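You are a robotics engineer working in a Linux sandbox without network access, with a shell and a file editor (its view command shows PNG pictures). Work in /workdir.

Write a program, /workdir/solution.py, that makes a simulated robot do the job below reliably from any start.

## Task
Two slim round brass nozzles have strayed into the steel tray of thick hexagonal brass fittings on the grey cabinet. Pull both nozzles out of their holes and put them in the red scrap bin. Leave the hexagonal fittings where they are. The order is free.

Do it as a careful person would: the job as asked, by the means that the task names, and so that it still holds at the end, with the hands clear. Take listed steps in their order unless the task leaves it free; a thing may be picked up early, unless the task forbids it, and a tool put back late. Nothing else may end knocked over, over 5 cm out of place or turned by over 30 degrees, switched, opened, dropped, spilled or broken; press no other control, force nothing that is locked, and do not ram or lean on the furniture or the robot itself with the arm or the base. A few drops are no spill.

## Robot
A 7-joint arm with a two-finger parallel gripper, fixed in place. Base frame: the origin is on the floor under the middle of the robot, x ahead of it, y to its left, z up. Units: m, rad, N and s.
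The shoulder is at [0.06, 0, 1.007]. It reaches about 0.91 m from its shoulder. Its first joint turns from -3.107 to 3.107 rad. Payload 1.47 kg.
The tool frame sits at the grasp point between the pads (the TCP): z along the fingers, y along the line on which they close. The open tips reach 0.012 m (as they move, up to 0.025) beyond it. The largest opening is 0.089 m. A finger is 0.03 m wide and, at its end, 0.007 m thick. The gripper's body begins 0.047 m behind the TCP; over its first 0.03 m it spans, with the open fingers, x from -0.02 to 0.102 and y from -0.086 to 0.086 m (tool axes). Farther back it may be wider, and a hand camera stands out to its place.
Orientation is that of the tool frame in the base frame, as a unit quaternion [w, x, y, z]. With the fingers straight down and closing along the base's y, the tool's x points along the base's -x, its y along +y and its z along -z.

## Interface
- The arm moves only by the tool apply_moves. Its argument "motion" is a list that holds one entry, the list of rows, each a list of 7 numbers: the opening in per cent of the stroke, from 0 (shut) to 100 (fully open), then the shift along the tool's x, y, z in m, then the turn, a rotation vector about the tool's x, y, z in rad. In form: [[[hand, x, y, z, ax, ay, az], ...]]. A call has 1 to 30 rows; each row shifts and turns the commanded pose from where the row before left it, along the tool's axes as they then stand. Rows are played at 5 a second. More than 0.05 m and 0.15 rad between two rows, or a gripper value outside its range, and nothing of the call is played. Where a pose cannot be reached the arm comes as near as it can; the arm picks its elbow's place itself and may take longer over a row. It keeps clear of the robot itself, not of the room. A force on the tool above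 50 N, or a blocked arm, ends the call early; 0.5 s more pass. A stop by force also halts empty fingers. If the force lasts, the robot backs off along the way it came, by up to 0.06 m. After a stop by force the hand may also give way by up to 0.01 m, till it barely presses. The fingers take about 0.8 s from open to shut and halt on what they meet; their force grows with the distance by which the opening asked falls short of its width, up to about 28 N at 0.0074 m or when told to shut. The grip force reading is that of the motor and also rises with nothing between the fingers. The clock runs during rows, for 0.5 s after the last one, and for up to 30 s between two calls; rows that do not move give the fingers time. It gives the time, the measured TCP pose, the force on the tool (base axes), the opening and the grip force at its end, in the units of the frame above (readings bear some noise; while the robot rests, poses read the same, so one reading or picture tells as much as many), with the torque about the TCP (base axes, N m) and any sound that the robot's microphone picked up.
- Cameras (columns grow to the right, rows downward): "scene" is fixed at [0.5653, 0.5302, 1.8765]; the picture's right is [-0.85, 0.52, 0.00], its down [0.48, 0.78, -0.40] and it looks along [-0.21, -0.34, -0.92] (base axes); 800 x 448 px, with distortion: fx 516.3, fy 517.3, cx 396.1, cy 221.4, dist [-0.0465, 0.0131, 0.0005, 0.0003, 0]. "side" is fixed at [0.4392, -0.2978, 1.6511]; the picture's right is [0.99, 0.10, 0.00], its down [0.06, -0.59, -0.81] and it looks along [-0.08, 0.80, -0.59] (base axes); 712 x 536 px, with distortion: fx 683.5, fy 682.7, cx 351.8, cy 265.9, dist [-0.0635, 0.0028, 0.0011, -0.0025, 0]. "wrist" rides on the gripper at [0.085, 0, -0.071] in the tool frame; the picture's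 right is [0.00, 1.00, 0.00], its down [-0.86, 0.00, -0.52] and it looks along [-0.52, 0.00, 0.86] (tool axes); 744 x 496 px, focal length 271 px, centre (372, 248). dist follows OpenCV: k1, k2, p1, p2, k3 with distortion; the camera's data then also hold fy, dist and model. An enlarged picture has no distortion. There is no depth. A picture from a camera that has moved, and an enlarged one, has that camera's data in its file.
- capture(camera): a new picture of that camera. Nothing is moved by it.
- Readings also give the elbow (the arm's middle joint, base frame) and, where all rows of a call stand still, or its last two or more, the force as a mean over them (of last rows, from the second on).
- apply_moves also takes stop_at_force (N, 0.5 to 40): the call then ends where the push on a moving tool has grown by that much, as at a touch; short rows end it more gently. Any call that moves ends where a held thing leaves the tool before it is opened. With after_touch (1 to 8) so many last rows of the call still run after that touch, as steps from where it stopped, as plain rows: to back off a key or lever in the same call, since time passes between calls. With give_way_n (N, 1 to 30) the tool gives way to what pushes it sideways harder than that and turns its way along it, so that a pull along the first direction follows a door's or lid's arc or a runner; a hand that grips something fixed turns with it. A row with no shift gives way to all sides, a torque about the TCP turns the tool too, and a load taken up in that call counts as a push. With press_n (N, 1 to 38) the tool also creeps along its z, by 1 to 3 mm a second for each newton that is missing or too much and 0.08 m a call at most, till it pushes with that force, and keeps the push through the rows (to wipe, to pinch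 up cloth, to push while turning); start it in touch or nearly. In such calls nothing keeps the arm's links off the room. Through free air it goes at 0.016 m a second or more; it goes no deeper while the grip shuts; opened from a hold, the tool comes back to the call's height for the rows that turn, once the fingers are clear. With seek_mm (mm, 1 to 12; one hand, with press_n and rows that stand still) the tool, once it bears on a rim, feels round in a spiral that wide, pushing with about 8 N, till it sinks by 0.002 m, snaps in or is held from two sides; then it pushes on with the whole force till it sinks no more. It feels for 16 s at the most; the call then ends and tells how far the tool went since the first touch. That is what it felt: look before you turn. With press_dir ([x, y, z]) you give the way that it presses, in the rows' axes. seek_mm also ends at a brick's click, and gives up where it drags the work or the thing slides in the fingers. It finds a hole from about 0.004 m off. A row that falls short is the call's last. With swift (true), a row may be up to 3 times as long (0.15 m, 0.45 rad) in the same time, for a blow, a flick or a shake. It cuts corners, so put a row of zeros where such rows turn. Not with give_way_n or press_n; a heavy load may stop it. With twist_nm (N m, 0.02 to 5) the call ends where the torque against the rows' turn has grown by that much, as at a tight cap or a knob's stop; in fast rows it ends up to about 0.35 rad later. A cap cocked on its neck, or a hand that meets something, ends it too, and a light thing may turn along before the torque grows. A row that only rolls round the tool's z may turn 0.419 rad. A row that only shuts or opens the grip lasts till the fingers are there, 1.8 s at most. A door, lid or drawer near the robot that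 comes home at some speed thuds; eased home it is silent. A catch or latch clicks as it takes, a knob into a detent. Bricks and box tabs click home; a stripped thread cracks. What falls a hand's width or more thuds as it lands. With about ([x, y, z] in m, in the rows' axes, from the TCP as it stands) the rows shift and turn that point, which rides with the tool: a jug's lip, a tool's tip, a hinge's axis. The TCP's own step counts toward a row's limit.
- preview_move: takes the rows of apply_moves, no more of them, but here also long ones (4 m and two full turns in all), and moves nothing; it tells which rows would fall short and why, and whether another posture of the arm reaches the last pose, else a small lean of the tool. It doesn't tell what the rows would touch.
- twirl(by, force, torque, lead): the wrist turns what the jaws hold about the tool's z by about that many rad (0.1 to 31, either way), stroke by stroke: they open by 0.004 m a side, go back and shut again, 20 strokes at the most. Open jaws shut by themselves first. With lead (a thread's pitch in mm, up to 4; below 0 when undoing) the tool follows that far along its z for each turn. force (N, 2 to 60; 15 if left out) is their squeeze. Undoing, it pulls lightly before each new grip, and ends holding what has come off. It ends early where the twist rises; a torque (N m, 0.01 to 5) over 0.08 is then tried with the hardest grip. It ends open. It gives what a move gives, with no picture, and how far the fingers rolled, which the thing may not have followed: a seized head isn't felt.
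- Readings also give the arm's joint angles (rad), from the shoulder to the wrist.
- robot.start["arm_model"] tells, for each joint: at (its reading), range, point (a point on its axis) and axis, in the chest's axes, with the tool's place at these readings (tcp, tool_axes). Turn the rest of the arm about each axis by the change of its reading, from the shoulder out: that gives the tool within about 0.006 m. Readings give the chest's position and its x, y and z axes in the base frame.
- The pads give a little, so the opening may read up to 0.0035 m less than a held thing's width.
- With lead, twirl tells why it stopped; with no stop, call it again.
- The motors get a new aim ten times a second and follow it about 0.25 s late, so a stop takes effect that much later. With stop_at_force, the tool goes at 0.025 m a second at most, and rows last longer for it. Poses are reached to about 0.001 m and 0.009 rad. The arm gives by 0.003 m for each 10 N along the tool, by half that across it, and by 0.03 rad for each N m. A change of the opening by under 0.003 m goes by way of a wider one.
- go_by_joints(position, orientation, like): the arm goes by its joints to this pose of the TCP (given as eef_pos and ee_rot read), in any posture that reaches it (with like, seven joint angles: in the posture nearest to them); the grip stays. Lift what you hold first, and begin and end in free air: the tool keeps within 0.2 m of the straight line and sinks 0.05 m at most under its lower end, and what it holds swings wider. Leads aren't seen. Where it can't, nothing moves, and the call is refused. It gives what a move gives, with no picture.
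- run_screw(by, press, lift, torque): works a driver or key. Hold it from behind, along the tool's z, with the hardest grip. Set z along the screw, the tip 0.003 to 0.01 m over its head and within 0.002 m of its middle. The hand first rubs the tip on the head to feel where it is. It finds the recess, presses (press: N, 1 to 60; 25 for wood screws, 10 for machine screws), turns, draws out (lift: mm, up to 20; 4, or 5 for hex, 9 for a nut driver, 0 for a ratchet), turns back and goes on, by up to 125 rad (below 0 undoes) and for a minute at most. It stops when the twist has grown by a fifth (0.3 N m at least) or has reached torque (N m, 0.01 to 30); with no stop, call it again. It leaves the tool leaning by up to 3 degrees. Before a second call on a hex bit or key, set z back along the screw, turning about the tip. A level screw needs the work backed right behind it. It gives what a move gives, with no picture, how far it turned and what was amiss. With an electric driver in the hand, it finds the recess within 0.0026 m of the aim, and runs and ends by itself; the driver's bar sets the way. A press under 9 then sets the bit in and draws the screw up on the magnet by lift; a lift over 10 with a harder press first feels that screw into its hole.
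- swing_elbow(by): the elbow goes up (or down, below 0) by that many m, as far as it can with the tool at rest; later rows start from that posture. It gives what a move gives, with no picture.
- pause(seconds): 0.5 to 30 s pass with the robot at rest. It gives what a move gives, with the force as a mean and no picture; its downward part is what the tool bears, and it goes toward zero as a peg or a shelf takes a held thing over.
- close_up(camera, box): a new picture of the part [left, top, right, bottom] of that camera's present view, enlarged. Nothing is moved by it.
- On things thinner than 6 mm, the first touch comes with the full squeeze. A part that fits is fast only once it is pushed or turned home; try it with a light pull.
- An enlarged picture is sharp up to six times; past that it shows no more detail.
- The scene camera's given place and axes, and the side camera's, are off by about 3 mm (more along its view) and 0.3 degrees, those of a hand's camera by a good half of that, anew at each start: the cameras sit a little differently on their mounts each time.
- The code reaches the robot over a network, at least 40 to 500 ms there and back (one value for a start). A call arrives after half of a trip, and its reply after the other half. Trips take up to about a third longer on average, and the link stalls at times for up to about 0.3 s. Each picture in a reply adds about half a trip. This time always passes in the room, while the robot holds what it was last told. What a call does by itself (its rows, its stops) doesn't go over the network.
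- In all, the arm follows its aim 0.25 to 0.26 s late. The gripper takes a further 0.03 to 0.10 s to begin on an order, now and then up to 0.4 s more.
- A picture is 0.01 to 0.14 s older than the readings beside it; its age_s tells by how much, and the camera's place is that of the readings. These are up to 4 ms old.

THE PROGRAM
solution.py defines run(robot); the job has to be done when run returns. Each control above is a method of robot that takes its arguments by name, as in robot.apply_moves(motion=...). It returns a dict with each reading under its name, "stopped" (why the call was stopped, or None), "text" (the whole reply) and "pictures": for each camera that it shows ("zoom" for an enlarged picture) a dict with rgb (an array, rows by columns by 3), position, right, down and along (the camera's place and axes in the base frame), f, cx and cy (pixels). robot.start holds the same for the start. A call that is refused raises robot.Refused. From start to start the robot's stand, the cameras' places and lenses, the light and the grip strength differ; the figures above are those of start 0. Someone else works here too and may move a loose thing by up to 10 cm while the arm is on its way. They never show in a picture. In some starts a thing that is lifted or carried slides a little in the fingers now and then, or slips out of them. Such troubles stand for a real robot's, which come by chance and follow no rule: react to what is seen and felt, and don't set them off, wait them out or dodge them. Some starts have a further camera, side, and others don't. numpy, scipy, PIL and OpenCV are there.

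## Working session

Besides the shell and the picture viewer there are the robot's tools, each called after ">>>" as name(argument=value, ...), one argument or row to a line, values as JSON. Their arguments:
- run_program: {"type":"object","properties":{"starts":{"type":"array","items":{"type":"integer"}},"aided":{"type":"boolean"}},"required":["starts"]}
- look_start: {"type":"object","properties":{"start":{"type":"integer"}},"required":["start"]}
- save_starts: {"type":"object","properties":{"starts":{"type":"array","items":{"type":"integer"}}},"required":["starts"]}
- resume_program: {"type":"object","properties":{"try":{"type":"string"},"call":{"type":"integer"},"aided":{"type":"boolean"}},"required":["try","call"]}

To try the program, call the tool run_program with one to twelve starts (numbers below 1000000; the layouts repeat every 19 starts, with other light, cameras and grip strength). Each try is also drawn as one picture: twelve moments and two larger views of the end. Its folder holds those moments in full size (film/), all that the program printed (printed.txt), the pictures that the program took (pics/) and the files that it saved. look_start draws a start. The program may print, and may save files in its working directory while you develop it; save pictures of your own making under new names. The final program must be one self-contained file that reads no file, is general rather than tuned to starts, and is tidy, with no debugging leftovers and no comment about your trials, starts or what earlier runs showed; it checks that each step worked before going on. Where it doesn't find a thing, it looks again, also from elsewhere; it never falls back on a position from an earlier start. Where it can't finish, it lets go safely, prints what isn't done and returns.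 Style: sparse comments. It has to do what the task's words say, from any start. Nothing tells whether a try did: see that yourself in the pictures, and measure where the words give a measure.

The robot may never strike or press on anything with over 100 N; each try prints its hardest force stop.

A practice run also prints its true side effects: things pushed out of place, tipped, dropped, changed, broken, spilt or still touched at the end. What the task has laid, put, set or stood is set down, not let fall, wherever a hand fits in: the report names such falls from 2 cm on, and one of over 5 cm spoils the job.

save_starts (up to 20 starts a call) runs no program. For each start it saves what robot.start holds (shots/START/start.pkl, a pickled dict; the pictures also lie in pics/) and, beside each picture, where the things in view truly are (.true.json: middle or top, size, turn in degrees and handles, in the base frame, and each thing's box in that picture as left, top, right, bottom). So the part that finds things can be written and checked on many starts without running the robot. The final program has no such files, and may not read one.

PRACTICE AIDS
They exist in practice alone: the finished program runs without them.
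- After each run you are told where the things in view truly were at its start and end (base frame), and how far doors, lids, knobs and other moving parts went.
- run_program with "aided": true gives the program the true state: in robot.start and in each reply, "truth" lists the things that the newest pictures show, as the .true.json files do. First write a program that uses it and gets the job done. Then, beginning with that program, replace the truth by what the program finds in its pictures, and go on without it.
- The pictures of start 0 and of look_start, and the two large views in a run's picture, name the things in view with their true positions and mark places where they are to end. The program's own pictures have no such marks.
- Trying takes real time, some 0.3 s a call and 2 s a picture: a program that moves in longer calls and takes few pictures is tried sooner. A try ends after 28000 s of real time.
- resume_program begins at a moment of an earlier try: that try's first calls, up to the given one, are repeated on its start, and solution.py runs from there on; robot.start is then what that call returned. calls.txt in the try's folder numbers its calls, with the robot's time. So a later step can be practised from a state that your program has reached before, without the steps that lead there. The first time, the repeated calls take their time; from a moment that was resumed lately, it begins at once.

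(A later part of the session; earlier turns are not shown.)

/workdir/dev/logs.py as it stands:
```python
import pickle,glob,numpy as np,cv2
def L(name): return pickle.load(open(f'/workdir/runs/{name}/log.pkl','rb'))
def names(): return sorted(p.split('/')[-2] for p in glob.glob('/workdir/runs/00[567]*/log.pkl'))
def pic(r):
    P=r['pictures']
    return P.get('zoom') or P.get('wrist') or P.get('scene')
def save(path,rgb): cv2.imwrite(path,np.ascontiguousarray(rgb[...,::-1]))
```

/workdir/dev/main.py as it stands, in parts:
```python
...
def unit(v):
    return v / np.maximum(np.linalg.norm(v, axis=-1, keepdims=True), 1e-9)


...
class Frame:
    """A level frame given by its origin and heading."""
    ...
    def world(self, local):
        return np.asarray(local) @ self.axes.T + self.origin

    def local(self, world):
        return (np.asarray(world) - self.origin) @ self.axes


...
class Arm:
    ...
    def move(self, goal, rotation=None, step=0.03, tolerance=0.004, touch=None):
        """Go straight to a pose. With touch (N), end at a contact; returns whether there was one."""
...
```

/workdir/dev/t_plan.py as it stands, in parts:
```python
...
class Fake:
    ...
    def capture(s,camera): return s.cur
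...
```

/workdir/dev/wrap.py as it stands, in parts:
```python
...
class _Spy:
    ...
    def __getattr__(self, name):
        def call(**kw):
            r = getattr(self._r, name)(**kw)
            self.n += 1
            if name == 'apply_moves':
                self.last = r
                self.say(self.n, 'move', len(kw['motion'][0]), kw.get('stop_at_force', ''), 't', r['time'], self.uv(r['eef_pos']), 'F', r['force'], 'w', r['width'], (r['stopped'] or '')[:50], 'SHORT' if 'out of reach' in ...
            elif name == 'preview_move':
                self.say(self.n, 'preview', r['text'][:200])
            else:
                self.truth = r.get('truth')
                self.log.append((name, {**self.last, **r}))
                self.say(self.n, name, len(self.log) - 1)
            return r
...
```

```bash
cd /workdir && cat > dev/brief.sh <<'E'
#!/bin/bash
for d in "$@"; do echo "== $d"; python - "$d" <<'P'
import sys,re
import numpy as np
lines=open(sys.argv[1]+'/out.txt').read().split('\n')
vec=lambda s:[eval(x) for x in re.findall(r'\[.*?\]',s)]
for i,l in enumerate(lines):
    if 'GRASP' in l:
        j=i
        while 'INSPECT' not in lines[j]: j-=1
        p=np.array(vec(l)[0]); near=lambda key:min([x for x in lines[j+1:j+5] if key in x] or ['[0,0,0]'],key=lambda x:np.linalg.norm(vec(x)[0]-p)).strip()
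        ws=[]
        for m in lines[i+1:]:
            if 'SETBACK' in m or 'SURVEY' in m or 'DROP' in m: break
            r=re.match(r'(\d+) move \d+ (\d*) t \S+ \[.*?, (\S+)\] F .* w (\S+) (.*)',m)
            if r: ws.append(float(r[4]))
        ws=[w for k,w in enumerate(ws) if k==0 or abs(w-ws[k-1])>.0008]
        print(' ',near('seen')[5:],'T',near('true')[5:],'|',re.sub(r' top.*','',l.strip()[6:]).replace(', ',' ').replace('open ',''),ws[1:4])
    elif 'SETBACK' in l or 'Trace' in l: print('     ',l.strip()[:70])
P
done
E
dev/brief.sh runs/013_start{0,10} | sed 's/, / /g'
```

```text
== runs/013_start0
  [0.0009 0.0001 0.9782] [0.0 0.0 1.0] 0.88 T [0.0 0.0 0.979] 0 | 2.99 [-0.0037 0.0001 1.0039] x [0.86 0.0 0.52] z [0.52 0.0 -0.86] 0.03 0.016  [0.0157]
      SETBACK test drop
  [0.1118 0.0001 0.9789] [0.0 0.0 1.0] 0.71 T [0.111 -0.0007 0.979] 0 | 2.47 [0.1154 -0.0034 1.0109] x [0.71 -0.71 0.0] z [0.0 -0.0 -1.0] 0.04 0.016  [0.0152]
      SETBACK test drop
  [0.0912 0.0175 0.99] [0.0 0.0 1.0] 0.82 T [0.0905 0.017 0.991] 0 | 2.61 [0.0912 0.0192 1.0168] x [-0.0 -0.98 0.19] z [-0.0 -0.19 -0.98] 0.04 0.016  [0.0157 0.0284 0.0891]
== runs/013_start10
  [0.0008 0.0002 0.9776] [0.0 0.0 1.0] 0.82 T [0.0 0.0 0.979] 0 | 2.99 [-0.0038 0.0002 1.0033] x [0.86 -0.0 0.52] z [0.52 -0.0 -0.86] 0.03 0.016  [0.0155 0.0]
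      SETBACK the nozzle slipped out of the fingers
  [0.1118 -0.0006 0.9784] [0.0 0.0 1.0] 0.82 T [0.111 0.0007 0.979] 0 | 2.99 [0.1072 -0.0006 1.0041] x [0.86 -0.01 0.52] z [0.52 -0.0 -0.86] 0.03 0.016  [0.0156]
      SETBACK test drop
  [-0.0291 0.0113 0.974] [-1.0 -0.01 -0.09] 0.91 T [-0.0297 0.0113 0.977] 97 | 1.8 [-0.0036 0.0096 0.9971] x [0.99 0.0 0.17] z [0.17 0.09 -0.98] 0.025 0.0166  [0.0166]
      SETBACK test drop
  [0.0765 0.0143 0.9744] [-1.0 -0.08 -0.03] 0.89 T [0.0757 0.0148 0.977] 97 | 1.05 [0.0612 0.0093 0.9975] x [0.95 0.02 0.32] z [0.31 0.18 -0.93] 0.024 0.016  [0.0213 0.0102 0.0]
      SETBACK the nozzle slipped out of the fingersTraceback (most recent call last):
  File "<stdin>", line 9, in <module>
  File "<stdin>", line 4, in <lambda>
  File "<string>", line 1
    [0.004 0.023 0.   ]
     ^^^^^^^^^^^
SyntaxError: invalid syntax. Perhaps you forgot a comma?
Traceback (most recent call last):
  File "<stdin>", line 9, in <module>
  File "<stdin>", line 4, in <lambda>
  File "<string>", line 1
    [-0.001  0.054  0.   ]
     ^^^^^^^^^^^^^
SyntaxError: invalid syntax. Perhaps you forgot a comma?
```

```bash
cd /workdir && sed -i 's/vec=lambda s:.*/vec=lambda s:[[float(y) for y in x[1:-1].replace(","," ").split()] for x in re.findall(r"\\[.*?\\]",s)]/' dev/brief.sh && dev/brief.sh runs/013_start{0,10} | sed 's/, / /g' | cut -c1-190; grep -n -i block runs/013_start1/calls.txt | cut -c1-300; sed -n 88,93p runs/013_start1/calls.txt | cut -c1-250; ls runs/013_start1/film
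```

```text
== runs/013_start0
  [0.0009 0.0001 0.9782] [0.0 0.0 1.0] 0.88 T [0.0 0.0 0.979] 0 | 2.99 [-0.0037 0.0001 1.0039] x [0.86 0.0 0.52] z [0.52 0.0 -0.86] 0.03 0.016  [0.0157]
      SETBACK test drop
  [0.1118 0.0001 0.9789] [0.0 0.0 1.0] 0.71 T [0.111 -0.0007 0.979] 0 | 2.47 [0.1154 -0.0034 1.0109] x [0.71 -0.71 0.0] z [0.0 -0.0 -1.0] 0.04 0.016  [0.0152]
      SETBACK test drop
  [0.0912 0.0175 0.99] [0.0 0.0 1.0] 0.82 T [0.0905 0.017 0.991] 0 | 2.61 [0.0912 0.0192 1.0168] x [-0.0 -0.98 0.19] z [-0.0 -0.19 -0.98] 0.04 0.016  [0.0157 0.0284 0.0891]
  [0.1713 -0.0904 0.9758] [0.98 -0.17 -0.08] 0.84 T [0.1697 -0.0905 0.984] 66 | -0.36 [0.1466 -0.0737 1.0018] x [0.94 0.13 0.32] z [0.33 -0.58 -0.74] 0.0 0.0 ROLL [0.004 0.023 0.   ] []
      SETBACK the fingers met something on the way to the nozzle
  [0.1707 -0.0902 0.9809] [0.92 -0.09 0.38] 0.84 T [0.1697 -0.0905 0.984] 65 | -0.25 [0.1417 -0.0693 0.9997] x [0.79 -0.25 0.55] z [0.34 -0.58 -0.74] 0.0 0.0 ROLL [0.002 0.022 0.   ] [0.0888
  [0.1704 -0.0909 0.9748] [0.98 -0.17 -0.1] 0.85 T [0.1683 -0.0905 0.983] 67 | -0.85 [0.1486 -0.0738 1.0018] x [0.94 0.14 0.31] z [0.33 -0.58 -0.74] 0.0 0.0 ROLL [0.004 0.023 0.   ] []
      SETBACK the fingers met something on the way to the nozzle
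  [0.1701 -0.0899 0.9802] [0.95 -0.1 0.29] 0.76 T [0.169 -0.0912 0.983] 67 | -0.45 [0.149 -0.0637 0.9989] x [0.47 -0.58 0.66] z [0.33 -0.58 -0.74] 0.0 0.0 ROLL [0.002 0.018 0.   ] [0.0887]
  [0.1703 -0.0907 0.9758] [0.99 -0.14 -0.03] 0.76 T [0.1683 -0.0905 0.983] 67 | -0.78 [0.1473 -0.0697 0.9992] x [0.76 -0.29 0.57] z [0.33 -0.58 -0.74] 0.0 0.0 ROLL [0.003 0.022 0.   ] []
      SETBACK the fingers met something on the way to the nozzle
  [0.1702 -0.0908 0.9756] [0.99 -0.14 0.02] 0.73 T [0.1683 -0.0905 0.983] 68 | -1.07 [0.1545 -0.0725 1.0044] x [0.59 0.77 -0.23] z [0.26 -0.45 -0.86] 0.0 0.0 ROLL [0.002 0.016 0.   ] []
      SETBACK the fingers met something on the way to the nozzle
  [0.1703 -0.0901 0.9754] [0.99 -0.13 -0.04] 0.72 T [0.1683 -0.0905 0.983] 68 | -1.04 [0.1585 -0.0701 1.0058] x [-0.14 0.93 -0.34] z [0.18 -0.31 -0.93] 0.0 0.0 ROLL [0.002 0.013 0.   ] []
      SETBACK the fingers met something on the way to the nozzle
  [0.1698 -0.0899 0.9805] [0.95 -0.1 0.29] 0.6 T [0.169 -0.0912 0.983] 67 | -0.57 [0.1519 -0.0678 1.0051] x [0.21 0.89 -0.4] z [0.26 -0.45 -0.86] 0.0 0.0 ROLL [0.002 0.018 0.   ] [0.0882]
  [0.17 -0.0901 0.98] [0.95 -0.09 0.28] 0.61 T [0.169 -0.0912 0.983] 67 | -0.69 [0.1505 -0.0703 1.0045] x [0.91 0.41 0.09] z [0.33 -0.58 -0.74] 0.0 0.0 ROLL [0.002 0.017 0.   ] [0.089]
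  [0.1702 -0.0905 0.9763] [0.99 -0.1 -0.03] 0.71 T [0.169 -0.0912 0.983] 68 | -1.27 [0.1446 -0.0691 0.9981] x [0.78 -0.27 0.56] z [0.33 -0.58 -0.74] 0.0 0.0 ROLL [0.002 0.022 0.   ] [0.0889]
  [0.1696 -0.0899 0.9797] [0.96 -0.05 0.29] 0.75 T [0.169 -0.0912 0.983] 68 | -0.87 [0.148 -0.0641 0.9984] x [0.5 -0.56 0.66] z [0.33 -0.58 -0.74] 0.0 0.0 ROLL [0.001 0.018 0.   ] [0.0884]
  [0.1702 -0.0904 0.9797] [0.95 -0.08 0.29] 0.72 T [0.169 -0.0912 0.983] 68 | -1.15 [0.1414 -0.0727 1.0017] x [0.91 0.0 0.41] z [0.33 -0.58 -0.74] 0.0 0.0 ROLL [0.002 0.022 0.   ] [0.0001 0.
  [0.1708 -0.0904 0.9751] [1.0 -0.1 0.0] 0.75 T [0.169 -0.0912 0.983] 68 | -1.58 [0.1554 -0.0706 1.0032] x [0.34 0.87 -0.35] z [0.26 -0.45 -0.86] 0.0 0.0 ROLL [0.002 0.024 0.   ] []
      SETBACK the fingers met something on the way to the nozzle
  [0.1709 -0.0907 0.9766] [1.0 -0.1 0.01] 0.64 T [0.169 -0.0912 0.983] 68 | -1.51 [0.1584 -0.0709 1.0067] x [-0.16 0.93 -0.34] z [0.18 -0.31 -0.93] 0.0 0.0 ROLL [0.001 0.013 0.   ] []
      SETBACK the fingers met something on the way to the nozzle
  [0.1701 -0.0899 0.9796] [0.95 -0.08 0.29] 0.61 T [0.169 -0.0912 0.983] 68 | -1.33 [0.1478 -0.0715 1.0039] x [0.91 0.41 0.09] z [0.33 -0.58 -0.74] 0.0 0.0 ROLL [0.001 0.017 0.   ] [0.0889]
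  [0.1699 -0.0902 0.9798] [0.96 -0.04 0.29] 0.64 T [0.169 -0.0912 0.983] 68 | -1.37 [0.1532 -0.07 1.0055] x [0.62 0.76 -0.21] z [0.26 -0.45 -0.86] 0.0 0.0 ROLL [0.001 0.012 0.   ] [0.0888]
  [0.1695 -0.0905 0.9792] [0.96 -0.02 0.29] 0.75 T [0.169 -0.0912 0.983] 68 | -1.37 [0.1476 -0.0649 0.9979] x [0.52 -0.54 0.66] z [0.33 -0.58 -0.74] 0.0 0.0 ROLL [0.    0.018 0.   ] [0.0888]
== runs/013_start10
  [0.0008 0.0002 0.9776] [0.0 0.0 1.0] 0.82 T [0.0 0.0 0.979] 0 | 2.99 [-0.0038 0.0002 1.0033] x [0.86 -0.0 0.52] z [0.52 -0.0 -0.86] 0.03 0.016  [0.0155 0.0]
      SETBACK the nozzle slipped out of the fingers
  [0.1118 -0.0006 0.9784] [0.0 0.0 1.0] 0.82 T [0.111 0.0007 0.979] 0 | 2.99 [0.1072 -0.0006 1.0041] x [0.86 -0.01 0.52] z [0.52 -0.0 -0.86] 0.03 0.016  [0.0156]
      SETBACK test drop
  [-0.0291 0.0113 0.974] [-1.0 -0.01 -0.09] 0.91 T [-0.0297 0.0113 0.977] 97 | 1.8 [-0.0036 0.0096 0.9971] x [0.99 0.0 0.17] z [0.17 0.09 -0.98] 0.025 0.0166  [0.0166]
      SETBACK test drop
  [0.0765 0.0143 0.9744] [-1.0 -0.08 -0.03] 0.89 T [0.0757 0.0148 0.977] 97 | 1.05 [0.0612 0.0093 0.9975] x [0.95 0.02 0.32] z [0.31 0.18 -0.93] 0.024 0.016  [0.0213 0.0102 0.0]
      SETBACK the nozzle slipped out of the fingers
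  [0.0621 -0.0718 0.9753] [1.0 0.02 -0.09] 0.84 T [0.0601 -0.0714 0.976] 111 | 0.26 [0.0562 -0.0717 1.0134] x [-0.05 0.94 -0.32] z [0.18 -0.31 -0.93] 0.0 0.0 ROLL [-0.001  0.054  0.   ] [0.0
  [0.0607 -0.0664 0.9744] [0.99 -0.15 -0.06] 0.88 T [0.0594 -0.0665 0.976] 106 | 0.44 [0.0484 -0.0602 1.0093] x [0.37 0.9 -0.23] z [0.18 -0.31 -0.93] 0.0 0.0 ROLL [0.006 0.042 0.   ] [0.0888
  [0.0599 -0.0666 0.9753] [0.99 -0.17 -0.01] 0.88 T [0.0587 -0.0658 0.977] 90 | 0.3 [0.0496 -0.0576 1.0096] x [-0.1 0.94 -0.33] z [0.18 -0.31 -0.93] 0.0 0.0 ROLL [0.006 0.038 0.   ] [0.0887]
  [0.0604 -0.0677 0.9759] [0.99 -0.14 -0.02] 0.87 T [0.0587 -0.0672 0.977] 90 | 0.12 [0.0546 -0.0522 1.0088] x [0.78 0.62 -0.06] z [0.18 -0.31 -0.93] 0.0 0.0 ROLL [0.003 0.021 0.   ] [0.0891
  [0.0766 0.0238 0.9748] [-0.99 -0.13 -0.02] 0.9 T [0.0764 0.024 0.977] 97 | 0.07 [0.0735 0.0136 1.0068] x [0.97 0.07 0.21] z [0.18 0.31 -0.93] 0.0 0.0 ROLL [ 0.002 -0.014  0.   ] [0.0883]
  [0.0778 0.0163 0.9758] [-0.99 -0.17 -0.01] 0.88 T [0.0771 0.0177 0.977] 97 | 0.39 [0.0682 0.0132 1.0085] x [0.89 0.4 0.19] z [0.17 0.1 -0.98] 0.0 0.0 ROLL [ 0.004 -0.022  0.   ] [0.089]
  [0.08 0.006 0.9746] [-0.96 -0.27 -0.03] 0.9 T [0.0792 0.0071 0.976] 97 | 1.54 [0.0585 0.0012 0.9956] x [0.94 0.27 0.18] z [0.19 -0.0 -0.98] 0.03 0.016  [0.0152 0.0]
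      SETBACK the nozzle slipped out of the fingers
  [0.0712 -0.0373 0.9759] [0.15 -0.97 0.17] 0.84 T [0.07 -0.0375 0.976] 95 | 1.78 [0.0681 -0.0382 0.9975] x [-0.16 0.98 -0.12] z [0.16 -0.1 -0.98] 0.046 0.022  [0.0225 0.0339 0.0884]
  [0.0608 -0.0895 0.9755] [1.0 0.06 -0.07] 0.89 T [0.0594 -0.0891 0.977] 97 | -0.26 [0.0536 -0.067 1.0045] x [0.62 0.76 -0.21] z [0.25 -0.45 -0.86] 0.0 0.0 ROLL [-0.001  0.015  0.   ] [0.088
  [0.0612 -0.088 0.975] [1.0 0.07 -0.05] 0.89 T [0.0601 -0.087 0.977] 90 | -0.65 [0.0537 -0.0655 1.0038] x [0.62 0.76 -0.21] z [0.26 -0.45 -0.86] 0.0 0.0 ROLL [-0.001  0.015  0.   ] [0.0888]
  [0.0612 -0.0845 0.9747] [1.0 0.09 -0.04] 0.89 T [0.0601 -0.0841 0.977] 90 | -0.5 [0.0588 -0.0638 1.006] x [0.9 0.43 0.05] z [0.26 -0.45 -0.86] 0.0 0.0 ROLL [-0.001  0.015  0.   ] [0.0886]
  [0.0627 -0.0812 0.9747] [0.99 0.09 -0.06] 0.87 T [0.0615 -0.0813 0.977] 97 | -0.28 [0.041 -0.0655 1.0029] x [0.96 -0.01 0.29] z [0.26 -0.45 -0.86] 0.0 0.0 ROLL [-0.001  0.014  0.   ] [0.08
  [0.0668 -0.0885 0.9749] [0.98 0.19 -0.07] 0.88 T [0.0665 -0.0877 0.977] 97 | -0.86 [0.0588 -0.0688 1.005] x [0.3 0.88 -0.37] z [0.26 -0.45 -0.86] 0.0 0.0 ROLL [-0.004  0.019  0.   ] [0.088
  [0.0649 -0.0882 0.9749] [0.98 0.18 -0.05] 0.89 T [0.0636 -0.0877 0.977] 90 | -1.22 [0.0487 -0.0673 1.0031] x [0.24 0.94 -0.24] z [0.58 -0.34 -0.74] 0.0 0.0 ROLL [-0.002  0.012  0.   ] [0.0
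  [0.066 -0.0806 0.975] [0.98 0.17 -0.05] 0.88 T [0.0651 -0.0806 0.977] 97 | -0.29 [0.064 -0.065 1.0089] x [0.96 0.04 0.27] z [0.26 -0.45 -0.86] 0.0 0.0 ROLL [-0.002  0.014  0.   ] [0.0889]
  [0.0671 -0.0846 0.9735] [0.97 0.23 -0.03] 0.9 T [0.0658 -0.0841 0.977] 90 | -0.47 [0.0505 -0.0648 1.0017] x [0.58 0.81 0.07] z [0.58 -0.34 -0.74] 0.0 0.0 ROLL [-0.004  0.016  0.   ] []
      SETBACK the fingers met something on the way to the nozzle
88 189.6 s close_up
89 195.5 s preview_move
90 197.7 s apply_moves
91 199.5 s apply_moves
92 201.1 s apply_moves
93 202.7 s apply_moves
00_0s.png
01_34s.png
02_52s.png
03_64s.png
04_89s.png
05_107s.png
06_148s.png
07_176s.png
08_209s.png
09_234s.png
10_285s.png
11_332s.png
```

```bash
cd /workdir && grep -v -e capture -e close_up -e '^   (' -e preview -e seen -e true -e INSPECT runs/013_start10/out.txt | awk '/ROLL/{c=11; n++} c>0 && n<=9 && n!=4 && n!=6 {print; c--}' | cut -c1-150 | sed 's/, / /g' | grep -v -e 'w 0.08'
```

```text
   GRASP 0.26 [0.0562 -0.0717 1.0134] x [-0.05 0.94 -0.32] z [0.18 -0.31 -0.93] open 0.0 0.0 ROLL [-0.001  0.054  0.   ] top [0.0485 -0.0582 1
118 move 14  t 244.3 [0.05 -0.0589 1.1669] F [0.0 0.2 -0.4] w 0.0002  
119 move 4  t 245.8 [0.0538 -0.0694 1.0643] F [0.0 0.5 -0.6] w 0.0002  
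121 move 6 5 t 248.0 [0.0581 -0.0705 1.0371] F [-0.1 -0.9 1.3] w 0.0002  
122 move 1 5 t 248.8 [0.0564 -0.0713 1.038] F [0.2 0.2 -0.7] w 0.0002  
123 move 9 4 t 251.6 [0.0554 -0.0722 1.0168] F [-0.2 0.3 0.2] w 0.0002 stopped in row 9: the force on the tool changed by 
124 move 1  t 252.4 [0.0556 -0.0733 1.0178] F [-0.4 -0.3 0.0] w 0.0002  
125 move 5 2 t 253.8 [0.0559 -0.073 1.0169] F [0.0 0.3 0.0] w 0.0002 stopped in row 4: the force on the tool changed by 
126 move 28  t 260.0 [0.0527 -0.0217 0.9944] F [2.5 -1.5 4.5] w 0.0002  
127 move 1  t 260.8 [0.0529 -0.019 1.0047] F [-0.3 -0.2 -0.4] w 0.0002  
128 move 1  t 262.4 [0.0531 -0.022 1.0089] F [-0.1 -0.7 0.1] w 0.0002  
   GRASP 0.44 [0.0484 -0.0602 1.0093] x [0.37 0.9 -0.23] z [0.18 -0.31 -0.93] open 0.0 0.0 ROLL [0.006 0.042 0.   ] top [0.0484 -0.0602 1.1645
144 move 11  t 299.1 [0.0471 -0.0581 1.1653] F [1.3 -0.3 0.2] w 0.0001  
145 move 4  t 300.7 [0.0491 -0.06 1.0586] F [-0.7 0.0 -0.6] w 0.0001  
147 move 5 5 t 302.6 [0.0477 -0.0599 1.0342] F [-0.7 -0.4 0.2] w 0.0001  
148 move 9 4 t 305.2 [0.0483 -0.06 1.0137] F [0.4 0.6 0.5] w 0.0001 stopped in row 9: the force on the tool changed by 
149 move 1  t 306.1 [0.0473 -0.0602 1.0146] F [1.1 -0.7 0.4] w 0.0001  
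150 move 5 2 t 307.5 [0.0479 -0.0599 1.0137] F [-0.5 -0.2 0.3] w 0.0001 stopped in row 4: the force on the tool changed by 
151 move 22  t 312.6 [0.0545 -0.021 0.9934] F [2.8 -1.3 4.5] w 0.0001  
152 move 1  t 314.2 [0.0547 -0.0194 1.0052] F [-0.2 -1.1 -0.3] w 0.0001  
153 move 2  t 316.0 [0.0481 -0.0602 1.034] F [0.0 -0.6 0.1] w 0.0001  
154 move 1  t 316.9 [0.0481 -0.0601 1.0605] F [-1.1 1.2 0.8] w 0.0001  
   GRASP 0.3 [0.0496 -0.0576 1.0096] x [-0.1 0.94 -0.33] z [0.18 -0.31 -0.93] open 0.0 0.0 ROLL [0.006 0.038 0.   ] top [0.0496 -0.0576 1.1652
169 move 14  t 362.8 [0.0504 -0.0588 1.1664] F [1.2 0.3 0.5] w 0.0001  
170 move 4  t 365.0 [0.0501 -0.0566 1.0587] F [-0.3 0.3 -0.4] w 0.0001  
172 move 5 5 t 367.0 [0.0493 -0.0578 1.0359] F [0.8 -0.1 0.5] w 0.0001  
173 move 9 4 t 369.7 [0.0492 -0.0584 1.0127] F [-0.4 -1.0 1.0] w 0.0001 stopped in row 9: the force on the tool changed by 
174 move 1  t 370.6 [0.0479 -0.0585 1.0147] F [0.0 -0.3 0.0] w 0.0001  
175 move 5 2 t 372.3 [0.0486 -0.0585 1.0128] F [-0.6 0.5 0.4] w 0.0001 stopped in row 5: the force on the tool changed by 
176 move 20  t 376.9 [0.0551 -0.0221 1.006] F [-0.7 1.4 3.0] w 0.0001  
177 move 1  t 377.9 [0.0545 -0.0226 1.0188] F [0.3 0.1 0.2] w 0.0001  
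178 move 2  t 378.9 [0.0506 -0.0571 1.0348] F [-0.5 -0.6 1.2] w 0.0001  
179 move 1  t 379.8 [0.0487 -0.0581 1.0575] F [0.3 -0.3 -1.8] w 0.0001  
   GRASP 0.07 [0.0735 0.0136 1.0068] x [0.97 0.07 0.21] z [0.18 0.31 -0.93] open 0.0 0.0 ROLL [ 0.002 -0.014  0.   ] top [0.0735 0.0136 1.1648
220 move 1  t 506.2 [0.0748 0.0141 1.1641] F [0.3 -0.1 -0.5] w 0.0001  
221 move 4  t 507.8 [0.0721 0.0124 1.057] F [0.3 -0.5 -0.5] w 0.0001  
223 move 6 5 t 509.9 [0.0746 0.0142 1.0329] F [0.6 -0.2 -0.3] w 0.0001  
224 move 1 5 t 510.8 [0.0738 0.0141 1.0319] F [-0.2 -0.6 0.5] w 0.0001  
225 move 9 4 t 513.7 [0.0735 0.0132 1.0102] F [0.9 -0.1 0.2] w 0.0001 stopped in row 9: the force on the tool changed by 
226 move 1  t 514.6 [0.073 0.0142 1.0112] F [-1.1 0.8 -0.4] w 0.0001  
227 move 5 2 t 516.1 [0.0732 0.0131 1.0104] F [0.5 -0.2 0.4] w 0.0001 stopped in row 4: the force on the tool changed by 
228 move 8  t 518.3 [0.0754 -0.0013 1.0069] F [0.2 -0.7 3.6] w 0.0001  
229 move 1  t 519.3 [0.0769 -0.0004 1.0196] F [0.3 -0.3 0.0] w 0.0001  
230 move 1  t 520.9 [0.0716 0.0138 1.0329] F [0.4 0.0 0.3] w 0.0001  
   GRASP -0.26 [0.0536 -0.067 1.0045] x [0.62 0.76 -0.21] z [0.25 -0.45 -0.86] open 0.0 0.0 ROLL [-0.001  0.015  0.   ] top [0.0415 -0.0456 1.
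332 move 9  t 747.1 [0.0398 -0.0459 1.163] F [0.9 -0.8 0.8] w 0.0  
333 move 4  t 748.7 [0.0528 -0.0633 1.0566] F [1.4 0.6 -0.9] w 0.0  
334 move 1  t 749.5 [0.0513 -0.0631 1.0532] F [0.5 1.4 0.5] w 0.0  
336 move 5 5 t 751.4 [0.0537 -0.0667 1.0276] F [0.6 0.2 -0.1] w 0.0  
337 move 1 5 t 752.2 [0.0547 -0.066 1.029] F [-0.2 0.0 0.3] w 0.0  
338 move 1 5 t 753.1 [0.0534 -0.0677 1.0299] F [0.3 0.9 0.1] w 0.0  
339 move 9 4 t 755.5 [0.052 -0.0668 1.0076] F [-0.5 -0.6 3.7] w 0.0  
340 move 2 4 t 756.9 [0.052 -0.0668 1.0064] F [-0.6 -0.6 0.9] w 0.0 stopped in row 2: the force on the tool changed by 
341 move 1  t 758.0 [0.0519 -0.0668 1.008] F [0.1 0.2 -0.7] w 0.0  
342 move 5 2 t 759.2 [0.0527 -0.0664 1.0065] F [-1.1 -0.5 0.1] w 0.0 stopped in row 3: the force on the tool changed by 
   GRASP -0.65 [0.0537 -0.0655 1.0038] x [0.62 0.76 -0.21] z [0.26 -0.45 -0.86] open 0.0 0.0 ROLL [-0.001  0.015  0.   ] top [0.0415 -0.0442 1
360 move 9  t 803.7 [0.0421 -0.0436 1.1638] F [0.1 0.2 -0.4] w 0.0  
361 move 5  t 806.1 [0.0534 -0.0622 1.0534] F [0.2 0.3 -0.7] w 0.0  
363 move 5 5 t 808.0 [0.0522 -0.066 1.0292] F [-0.4 -0.3 0.1] w 0.0  
364 move 1 5 t 808.9 [0.0542 -0.0655 1.0282] F [-0.1 -0.3 -0.3] w 0.0  
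365 move 9 4 t 811.5 [0.054 -0.0649 1.0069] F [-0.5 -0.5 0.0] w 0.0 stopped in row 9: the force on the tool changed by 
366 move 1  t 812.4 [0.0542 -0.0648 1.0085] F [-0.4 -0.9 0.3] w 0.0  
367 move 5 2 t 813.9 [0.053 -0.065 1.007] F [-1.1 0.5 0.5] w 0.0 stopped in row 4: the force on the tool changed by 
368 move 8  t 816.1 [0.0521 -0.0497 0.9986] F [-0.9 0.1 -0.5] w 0.0  
369 move 1  t 817.1 [0.0521 -0.0506 1.0145] F [-0.1 -0.9 -0.7] w 0.0  
370 move 1  t 818.0 [0.0542 -0.0641 1.0297] F [-0.2 -0.6 0.4] w 0.0  
   GRASP -0.5 [0.0588 -0.0638 1.006] x [0.9 0.43 0.05] z [0.26 -0.45 -0.86] open 0.0 0.0 ROLL [-0.001  0.015  0.   ] top [0.0588 -0.0638 1.164
385 move 5  t 855.0 [0.0585 -0.0617 1.1635] F [0.2 0.0 1.3] w 0.0001  
386 move 5  t 857.4 [0.059 -0.0619 1.0557] F [-0.2 -0.8 0.5] w 0.0001  
388 move 5 5 t 859.3 [0.0598 -0.0653 1.032] F [-0.5 -0.5 0.3] w 0.0001  
389 move 1 5 t 860.1 [0.0583 -0.0629 1.0325] F [-0.4 -0.2 0.5] w 0.0001  
390 move 1 5 t 861.0 [0.0583 -0.0641 1.0304] F [-0.1 0.1 0.2] w 0.0001  
391 move 9 4 t 863.4 [0.0591 -0.0629 1.0079] F [0.1 0.7 2.5] w 0.0001  
392 move 1 4 t 864.2 [0.0589 -0.0633 1.008] F [0.3 -0.2 4.9] w 0.0001  
393 move 1 4 t 865.1 [0.0594 -0.0641 1.0081] F [-0.8 0.3 5.9] w 0.0001  
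394 move 1 4 t 865.9 [0.0594 -0.0632 1.0076] F [-1.1 0.7 7.7] w 0.0001  
395 move 1  t 866.8 [0.0595 -0.0633 1.0076] F [-0.3 1.6 6.7] w 0.0001  
```

View /workdir/runs/013_start1/film/09_234s.png

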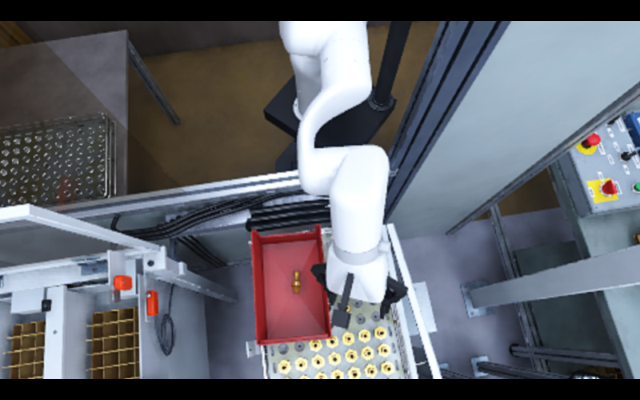

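```bash
cd /workdir && sed -i "s/(r\['stopped'\] or '')\[:50\]/(r['stopped'] or '')[:90]/" dev/wrap.py && cat dev/main.py > solution.py && cat >> solution.py <<'P'

import pickle
def run(robot):
    F = Frame(.418, .422, 0, np.pi / 4)
    arm = Arm(robot); arm.opening = .04
    log = [robot.start]
    print(robot.start.get('arm_model'))
    try:
        arm.move(F.world([.1112, -.0500, 1.07]))
    except Setback:
        pass
    print(arm.state['text'])
    log.append(arm.state)
    for c in ('scene', 'side'):
        try: log.append(robot.capture(camera=c))
        except Exception as e: print(e)
    pickle.dump(log, open('log.pkl', 'wb'))
P
```

```text
(no output)
```

>>> resume_program(
  try="013_start1",
  call=90,
  aided=true,
)

```text
start 1: the program ran to its end; ended at 198 s after 3 calls; force stops 0; side effects: stand nozzle was dropped, not set down; brass nozzle was let fall 13 cm into its place; picture: runs/014_start1/film.png
truly, at the start (base frame, m): brass nozzle middle [0.496, 0.501, 0.979], turned -135.0 degrees; scrap bin middle [0.578, 0.338, 1.028], turned -45.0 degrees; brass nozzle middle [0.418, 0.422, 0.979], turned -135.0 degrees
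truly, at the end (base frame, m): brass nozzle middle [0.565, 0.336, 0.981], turned -57.0 degrees; scrap bin middle [0.579, 0.338, 1.028], turned -45.0 degrees; brass nozzle middle [0.548, 0.458, 0.991], turned -139.0 degrees; brass fitting middle [0.574, 0.527, 0.979], turned -22.0 degrees; brass fitting middle [0.6, 0.501, 0.979], turned 47.0 degrees; brass fitting middle [0.548, 0.552, 0.979], turned 98.0 degrees; brass fitting middle [0.626, 0.475, 0.979], turned -78.0 degrees; finished parts tray middle [0.613, 0.462, 0.965], turned -135.0 degrees; brass fitting middle [0.6, 0.553, 0.979], turned 32.0 degrees; brass fitting middle [0.626, 0.527, 0.979], turned 112.0 degrees; brass fitting middle [0.652, 0.449, 0.979], turned 105.0 degrees; brass fitting middle [0.574, 0.579, 0.979], turned 164.0 degrees; brass fitting middle [0.652, 0.501, 0.979], turned -18.0 degrees; brass fitting middle [0.678, 0.475, 0.979], turned -136.0 degrees; brass fitting middle [0.626, 0.579, 0.979], turned -5.0 degrees; brass fitting middle [0.652, 0.553, 0.979], turned -125.0 degrees
{'at': [1.3919, -0.63722, -0.5428, 1.46887, -0.38991, 2.19999, -2.43857], 'range': [[-3.05433, 3.05433], [-2.02458, 2.05949], [-3.05433, 3.05433], [-0.05236, 3.15905], [-3.05433, 3.05433], [-1.65806, 3.10669], [-3.05433, 3.05433]], 'point': [[0.06, 0.0, 0.0], [0.06, 0.0, 0.0], [0.029, -0.1715, 0.2355], [0.0621, -0.1408, 0.2623], [0.2602, -0.0115, 0.5218], [0.2602, -0.0115, 0.5218], [0.3182, 0.0376, 0.4248]], 'axis': [[0.0, 0.0, 1.0], [-0.984, 0.1779, 0.0], [-0.1058, -0.5854, 0.8038], [-0.7687, 0.5609, 0.3073], [0.6167, 0.5228, 0.5886], [-0.6466, 0.7628, 0.0], [0.0, 0.0, -1.0]], 'slides': [False, False, False, False, False, False, False], 'tcp': [0.3182, 0.0376, 0.275], 'tool_axes': [[-1.0, -0.0002, 0.0], [-0.0002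, 1.0, 0.0], [0.0, 0.0, -1.0]]}
time: 197.2
eef_pos: [0.5319, 0.4655, 1.0686]
ee_rot: [-0.201, 0.962, -0.061, 0.176]
force: [-0.3, -0.3, -0.6]
wrist_torque: [-0.04, 0.03, -0.01]
width: 0.0396
gripper_force: 0.1
joint angles: [1.251, 0.279, -0.541, 1.653, 0.236, 0.716, 0.757]
elbow: [0.1252, 0.1089, 1.2764]
joints allow a turn about the tool's z of: [2.618, -4.014]
chest position: [-0.0, -0.0, 1.0072]
chest axes: [[1.0, 0.0, 0.0], [0.0, 1.0, 0.0], [0.0, 0.0, 1.0]]
```

```bash
cd /workdir && cat dev/main.py > solution.py && cat >> solution.py <<'P'

import pickle
def run(robot):
    F = Frame(.418, .422, 0, np.pi / 4)
    arm = Arm(robot); arm.opening = .04
    log = [robot.start]
    M = robot.start['arm_model']
    def links(s):
        T, out = np.eye(4), []
        for p, a, at, q in zip(M['point'], M['axis'], M['at'], s['joint angles']):
            out.append(F.local((T @ [*p, 1])[:3] + s['chest position']).round(3).tolist())
            R = Rot.from_rotvec(np.array(a) * (q - at)).as_matrix(); D = np.eye(4); D[:3, :3] = R; D[:3, 3] = p - R @ p; T = T @ D
        return out
    print(links(robot.start))
    z = unit(F.axes @ [.26, -.45, -.86]); x = F.axes @ [.43, -.74, .52]; y = unit(np.cross(z, x))
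    try:
        arm.move(F.world([.1112, -.0500, 1.07]), Rot.from_matrix(np.column_stack([np.cross(y, z), y, z])))
    except Setback:
        pass
    print(arm.state['stopped'], arm.state['joint angles'], links(arm.state))
    for c in ('scene', 'side'):
        try: log.append(robot.capture(camera=c))
        except Exception as e: print(e)
P
```

```text
(no output)
```

>>> resume_program(
  try="013_start1",
  call=90,
)

```text
start 1: the program ran to its end; ended at 197 s after 3 calls; force stops 0; side effects: stand nozzle was dropped, not set down; brass nozzle was let fall 13 cm into its place; picture: runs/015_start1/film.png
truly, at the start (base frame, m): brass nozzle middle [0.496, 0.501, 0.979], turned -135.0 degrees; scrap bin middle [0.578, 0.338, 1.028], turned -45.0 degrees; brass nozzle middle [0.418, 0.422, 0.979], turned -135.0 degrees
truly, at the end (base frame, m): brass nozzle middle [0.565, 0.336, 0.981], turned -57.0 degrees; scrap bin middle [0.578, 0.338, 1.028], turned -45.0 degrees; brass nozzle middle [0.548, 0.458, 0.991], turned -139.0 degrees; brass fitting middle [0.574, 0.527, 0.979], turned -22.0 degrees; brass fitting middle [0.6, 0.501, 0.979], turned 47.0 degrees; brass fitting middle [0.548, 0.552, 0.979], turned 98.0 degrees; brass fitting middle [0.626, 0.475, 0.979], turned -78.0 degrees; finished parts tray middle [0.613, 0.462, 0.965], turned -135.0 degrees; brass fitting middle [0.6, 0.553, 0.979], turned 32.0 degrees; brass fitting middle [0.626, 0.527, 0.979], turned 112.0 degrees; brass fitting middle [0.652, 0.449, 0.979], turned 105.0 degrees; brass fitting middle [0.574, 0.579, 0.979], turned 164.0 degrees; brass fitting middle [0.652, 0.501, 0.979], turned -18.0 degrees; brass fitting middle [0.678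, 0.475, 0.979], turned -136.0 degrees; brass fitting middle [0.626, 0.579, 0.979], turned -5.0 degrees; brass fitting middle [0.652, 0.553, 0.979], turned -125.0 degrees
[[-0.552, -0.045, 1.007], [-0.552, -0.045, 1.007], [-0.484, -0.014, 1.291], [-0.433, -0.018, 1.279], [-0.087, -0.031, 1.337], [-0.087, -0.031, 1.337], [0.028, -0.037, 1.293]]
stopped in row 5: the arm was blocked (forearm on something outside); the commanded pose is now the measured one [1.381, 0.532, -0.665, 1.262, -0.148, 1.168, 1.133] [[-0.551, -0.046, 1.007], [-0.551, -0.046, 1.007], [-0.428, 0.038, 1.26], [-0.381, 0.031, 1.239], [-0.031, 0.042, 1.271], [-0.031, 0.042, 1.271], [0.069, 0.011, 1.206]]
```

```bash
cd /workdir && ls runs/015_start1/pics; python - <<'P'
import cv2,glob,numpy as np
fs=sorted(glob.glob('runs/015_start1/pics/*.png'))[-2:]
ims=[cv2.imread(f) for f in fs]; h=max(i.shape[0] for i in ims)
cv2.imwrite('dev/v.png',np.hstack([cv2.copyMakeBorder(i,0,h-i.shape[0],0,0,0) for i in ims]))
P
```

```text
114_scene.json
114_scene.png
115_side.json
115_side.png
```

View /workdir/dev/v.png

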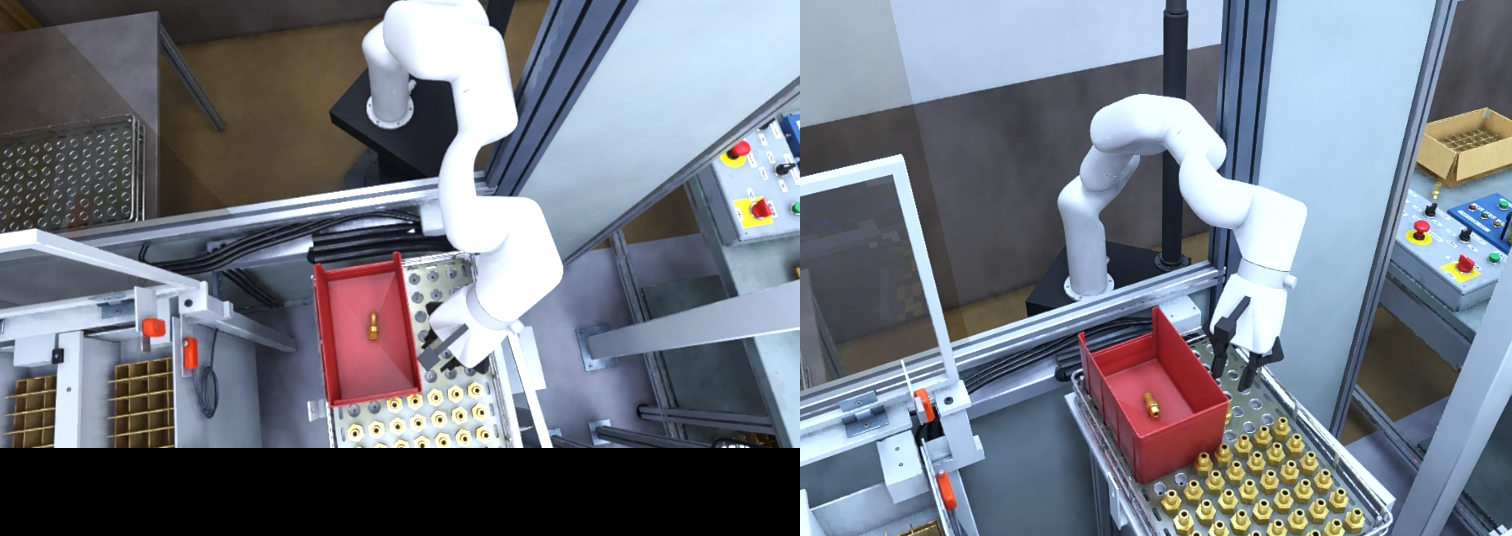

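```bash
cd /workdir/dev && cat > t_elbow.py <<'P'
from logs import *
from main import *
import sys
def links(M,s,F):
    T,out=np.eye(4),[]
    for p,a,at,q in zip(M['point'],M['axis'],M['at'],s['joint angles']):
        out.append(F.local((T@[*p,1])[:3]+s['chest position']))
        R=Rot.from_rotvec(np.array(a)*(q-at)).as_matrix(); D=np.eye(4); D[:3,:3]=R; D[:3,3]=p-R@p; T=T@D
    return np.array(out)
for n in sys.argv[1:]:
    l=L(n); M=l[0][1]['arm_model']
    A=min([t['centre'] for t in l[0][1]['truth'] if 'noz' in t['name']],key=lambda c:c[0]); F=Frame(A[0],A[1],0,np.pi/4)
    o=[]
    for name,s in l[1:]:
        K=links(M,s,F); S,E,W=K[0],K[3],K[4]
        off=E[1]-np.interp(E[0],[S[0],W[0]],[S[1],W[1]]); post=np.interp(-.2,[E[0],W[0]],[E[1],W[1]])
        o.append((off,post))
    o=np.array(o); print(n,'S',S.round(3),'J',l[0][1]['joint angles'][:3],'offset mm',(o[::max(1,len(o)//12),0]*1000).round().astype(int),'max off %.3f max post %.3f'%tuple(o.max(0)))
P
python t_elbow.py 010_start0 010_start42 010_start61 011_start13 011_start22 011_start37 012_start2 012_start3 012_start6 013_start0 013_start10 013_start7
```

```text
010_start0 S [-0.501 -0.046  1.007] J [1.166, -0.33, -0.391] offset mm [-8  0 -9 -3 -2 -5 -7  0 -6  0 -1 -2 -3  0 11] max off 0.011 max post -0.011
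010_start42 S [-0.501 -0.046  1.007] J [1.559, -0.279, 0.007] offset mm [ -43   -2  -92  -73  -67  -33  -62    2 -109   17   23  -42  -57   -1
 -103] max off 0.023 max post -0.008
010_start61 S [-0.501 -0.046  1.007] J [0.585, 0.187, 0.616] offset mm [ 7  0 38 36 36  3  5  0 36 -6 -7  4  7  0 42] max off 0.042 max post 0.000
011_start13 S [-0.602  0.005  1.007] J [1.084, -0.36, 0.003] offset mm [24  0 16 22 -6 16 -4 15 -2  5  4  0  1  0  5] max off 0.024 max post 0.017
011_start22 S [-0.552 -0.096  1.007] J [1.236, -0.501, -0.403] offset mm [ 1  2 -8  0  0  2  1  3 -5  4  4  2  0 -1  2] max off 0.004 max post -0.021
011_start37 S [-0.551 -0.096  1.007] J [0.991, -0.372, 0.009] offset mm [  0  -9  15 -16 -13  -3  -1 -11  17  14  12  -3  -1 -12  19] max off 0.019 max post -0.017
012_start2 S [-0.602  0.005  1.007] J [1.052, -0.365, 0.003] offset mm [21 -6  2 12 11 13 -4 11 14  7  6 23 12 -4] max off 0.023 max post 0.025
012_start3 S [-0.552 -0.096  1.007] J [1.208, -0.412, -0.408] offset mm [  1  -9  -1   7   6   1 -10  -3   1 -13   7   0   0] max off 0.007 max post -0.023
012_start6 S [-0.602  0.005  1.007] J [1.103, -0.517, -0.417] offset mm [ 34 -13   5  26  23  30  -8  37  28 -10  30  29 -11  10  42  33] max off 0.042 max post 0.025
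013_start0 S [-0.501 -0.046  1.007] J [1.166, -0.33, -0.391] offset mm [ -8  -1   0  -2   0  12   0   6   0  -4   0   4   0 -14] max off 0.037 max post 0.024
013_start10 S [-0.602  0.005  1.007] J [0.855, -0.389, 0.005] offset mm [15 14 -4 12 -4 16 -2  4  1  7  1  9  4 11] max off 0.020 max post 0.032
013_start7 S [-0.552 -0.096  1.007] J [1.335, -0.319, 0.009] offset mm [ 0 -7  2 -1  1  0  2  6  0  3 -5  0 -3] max off 0.006 max post -0.012
```

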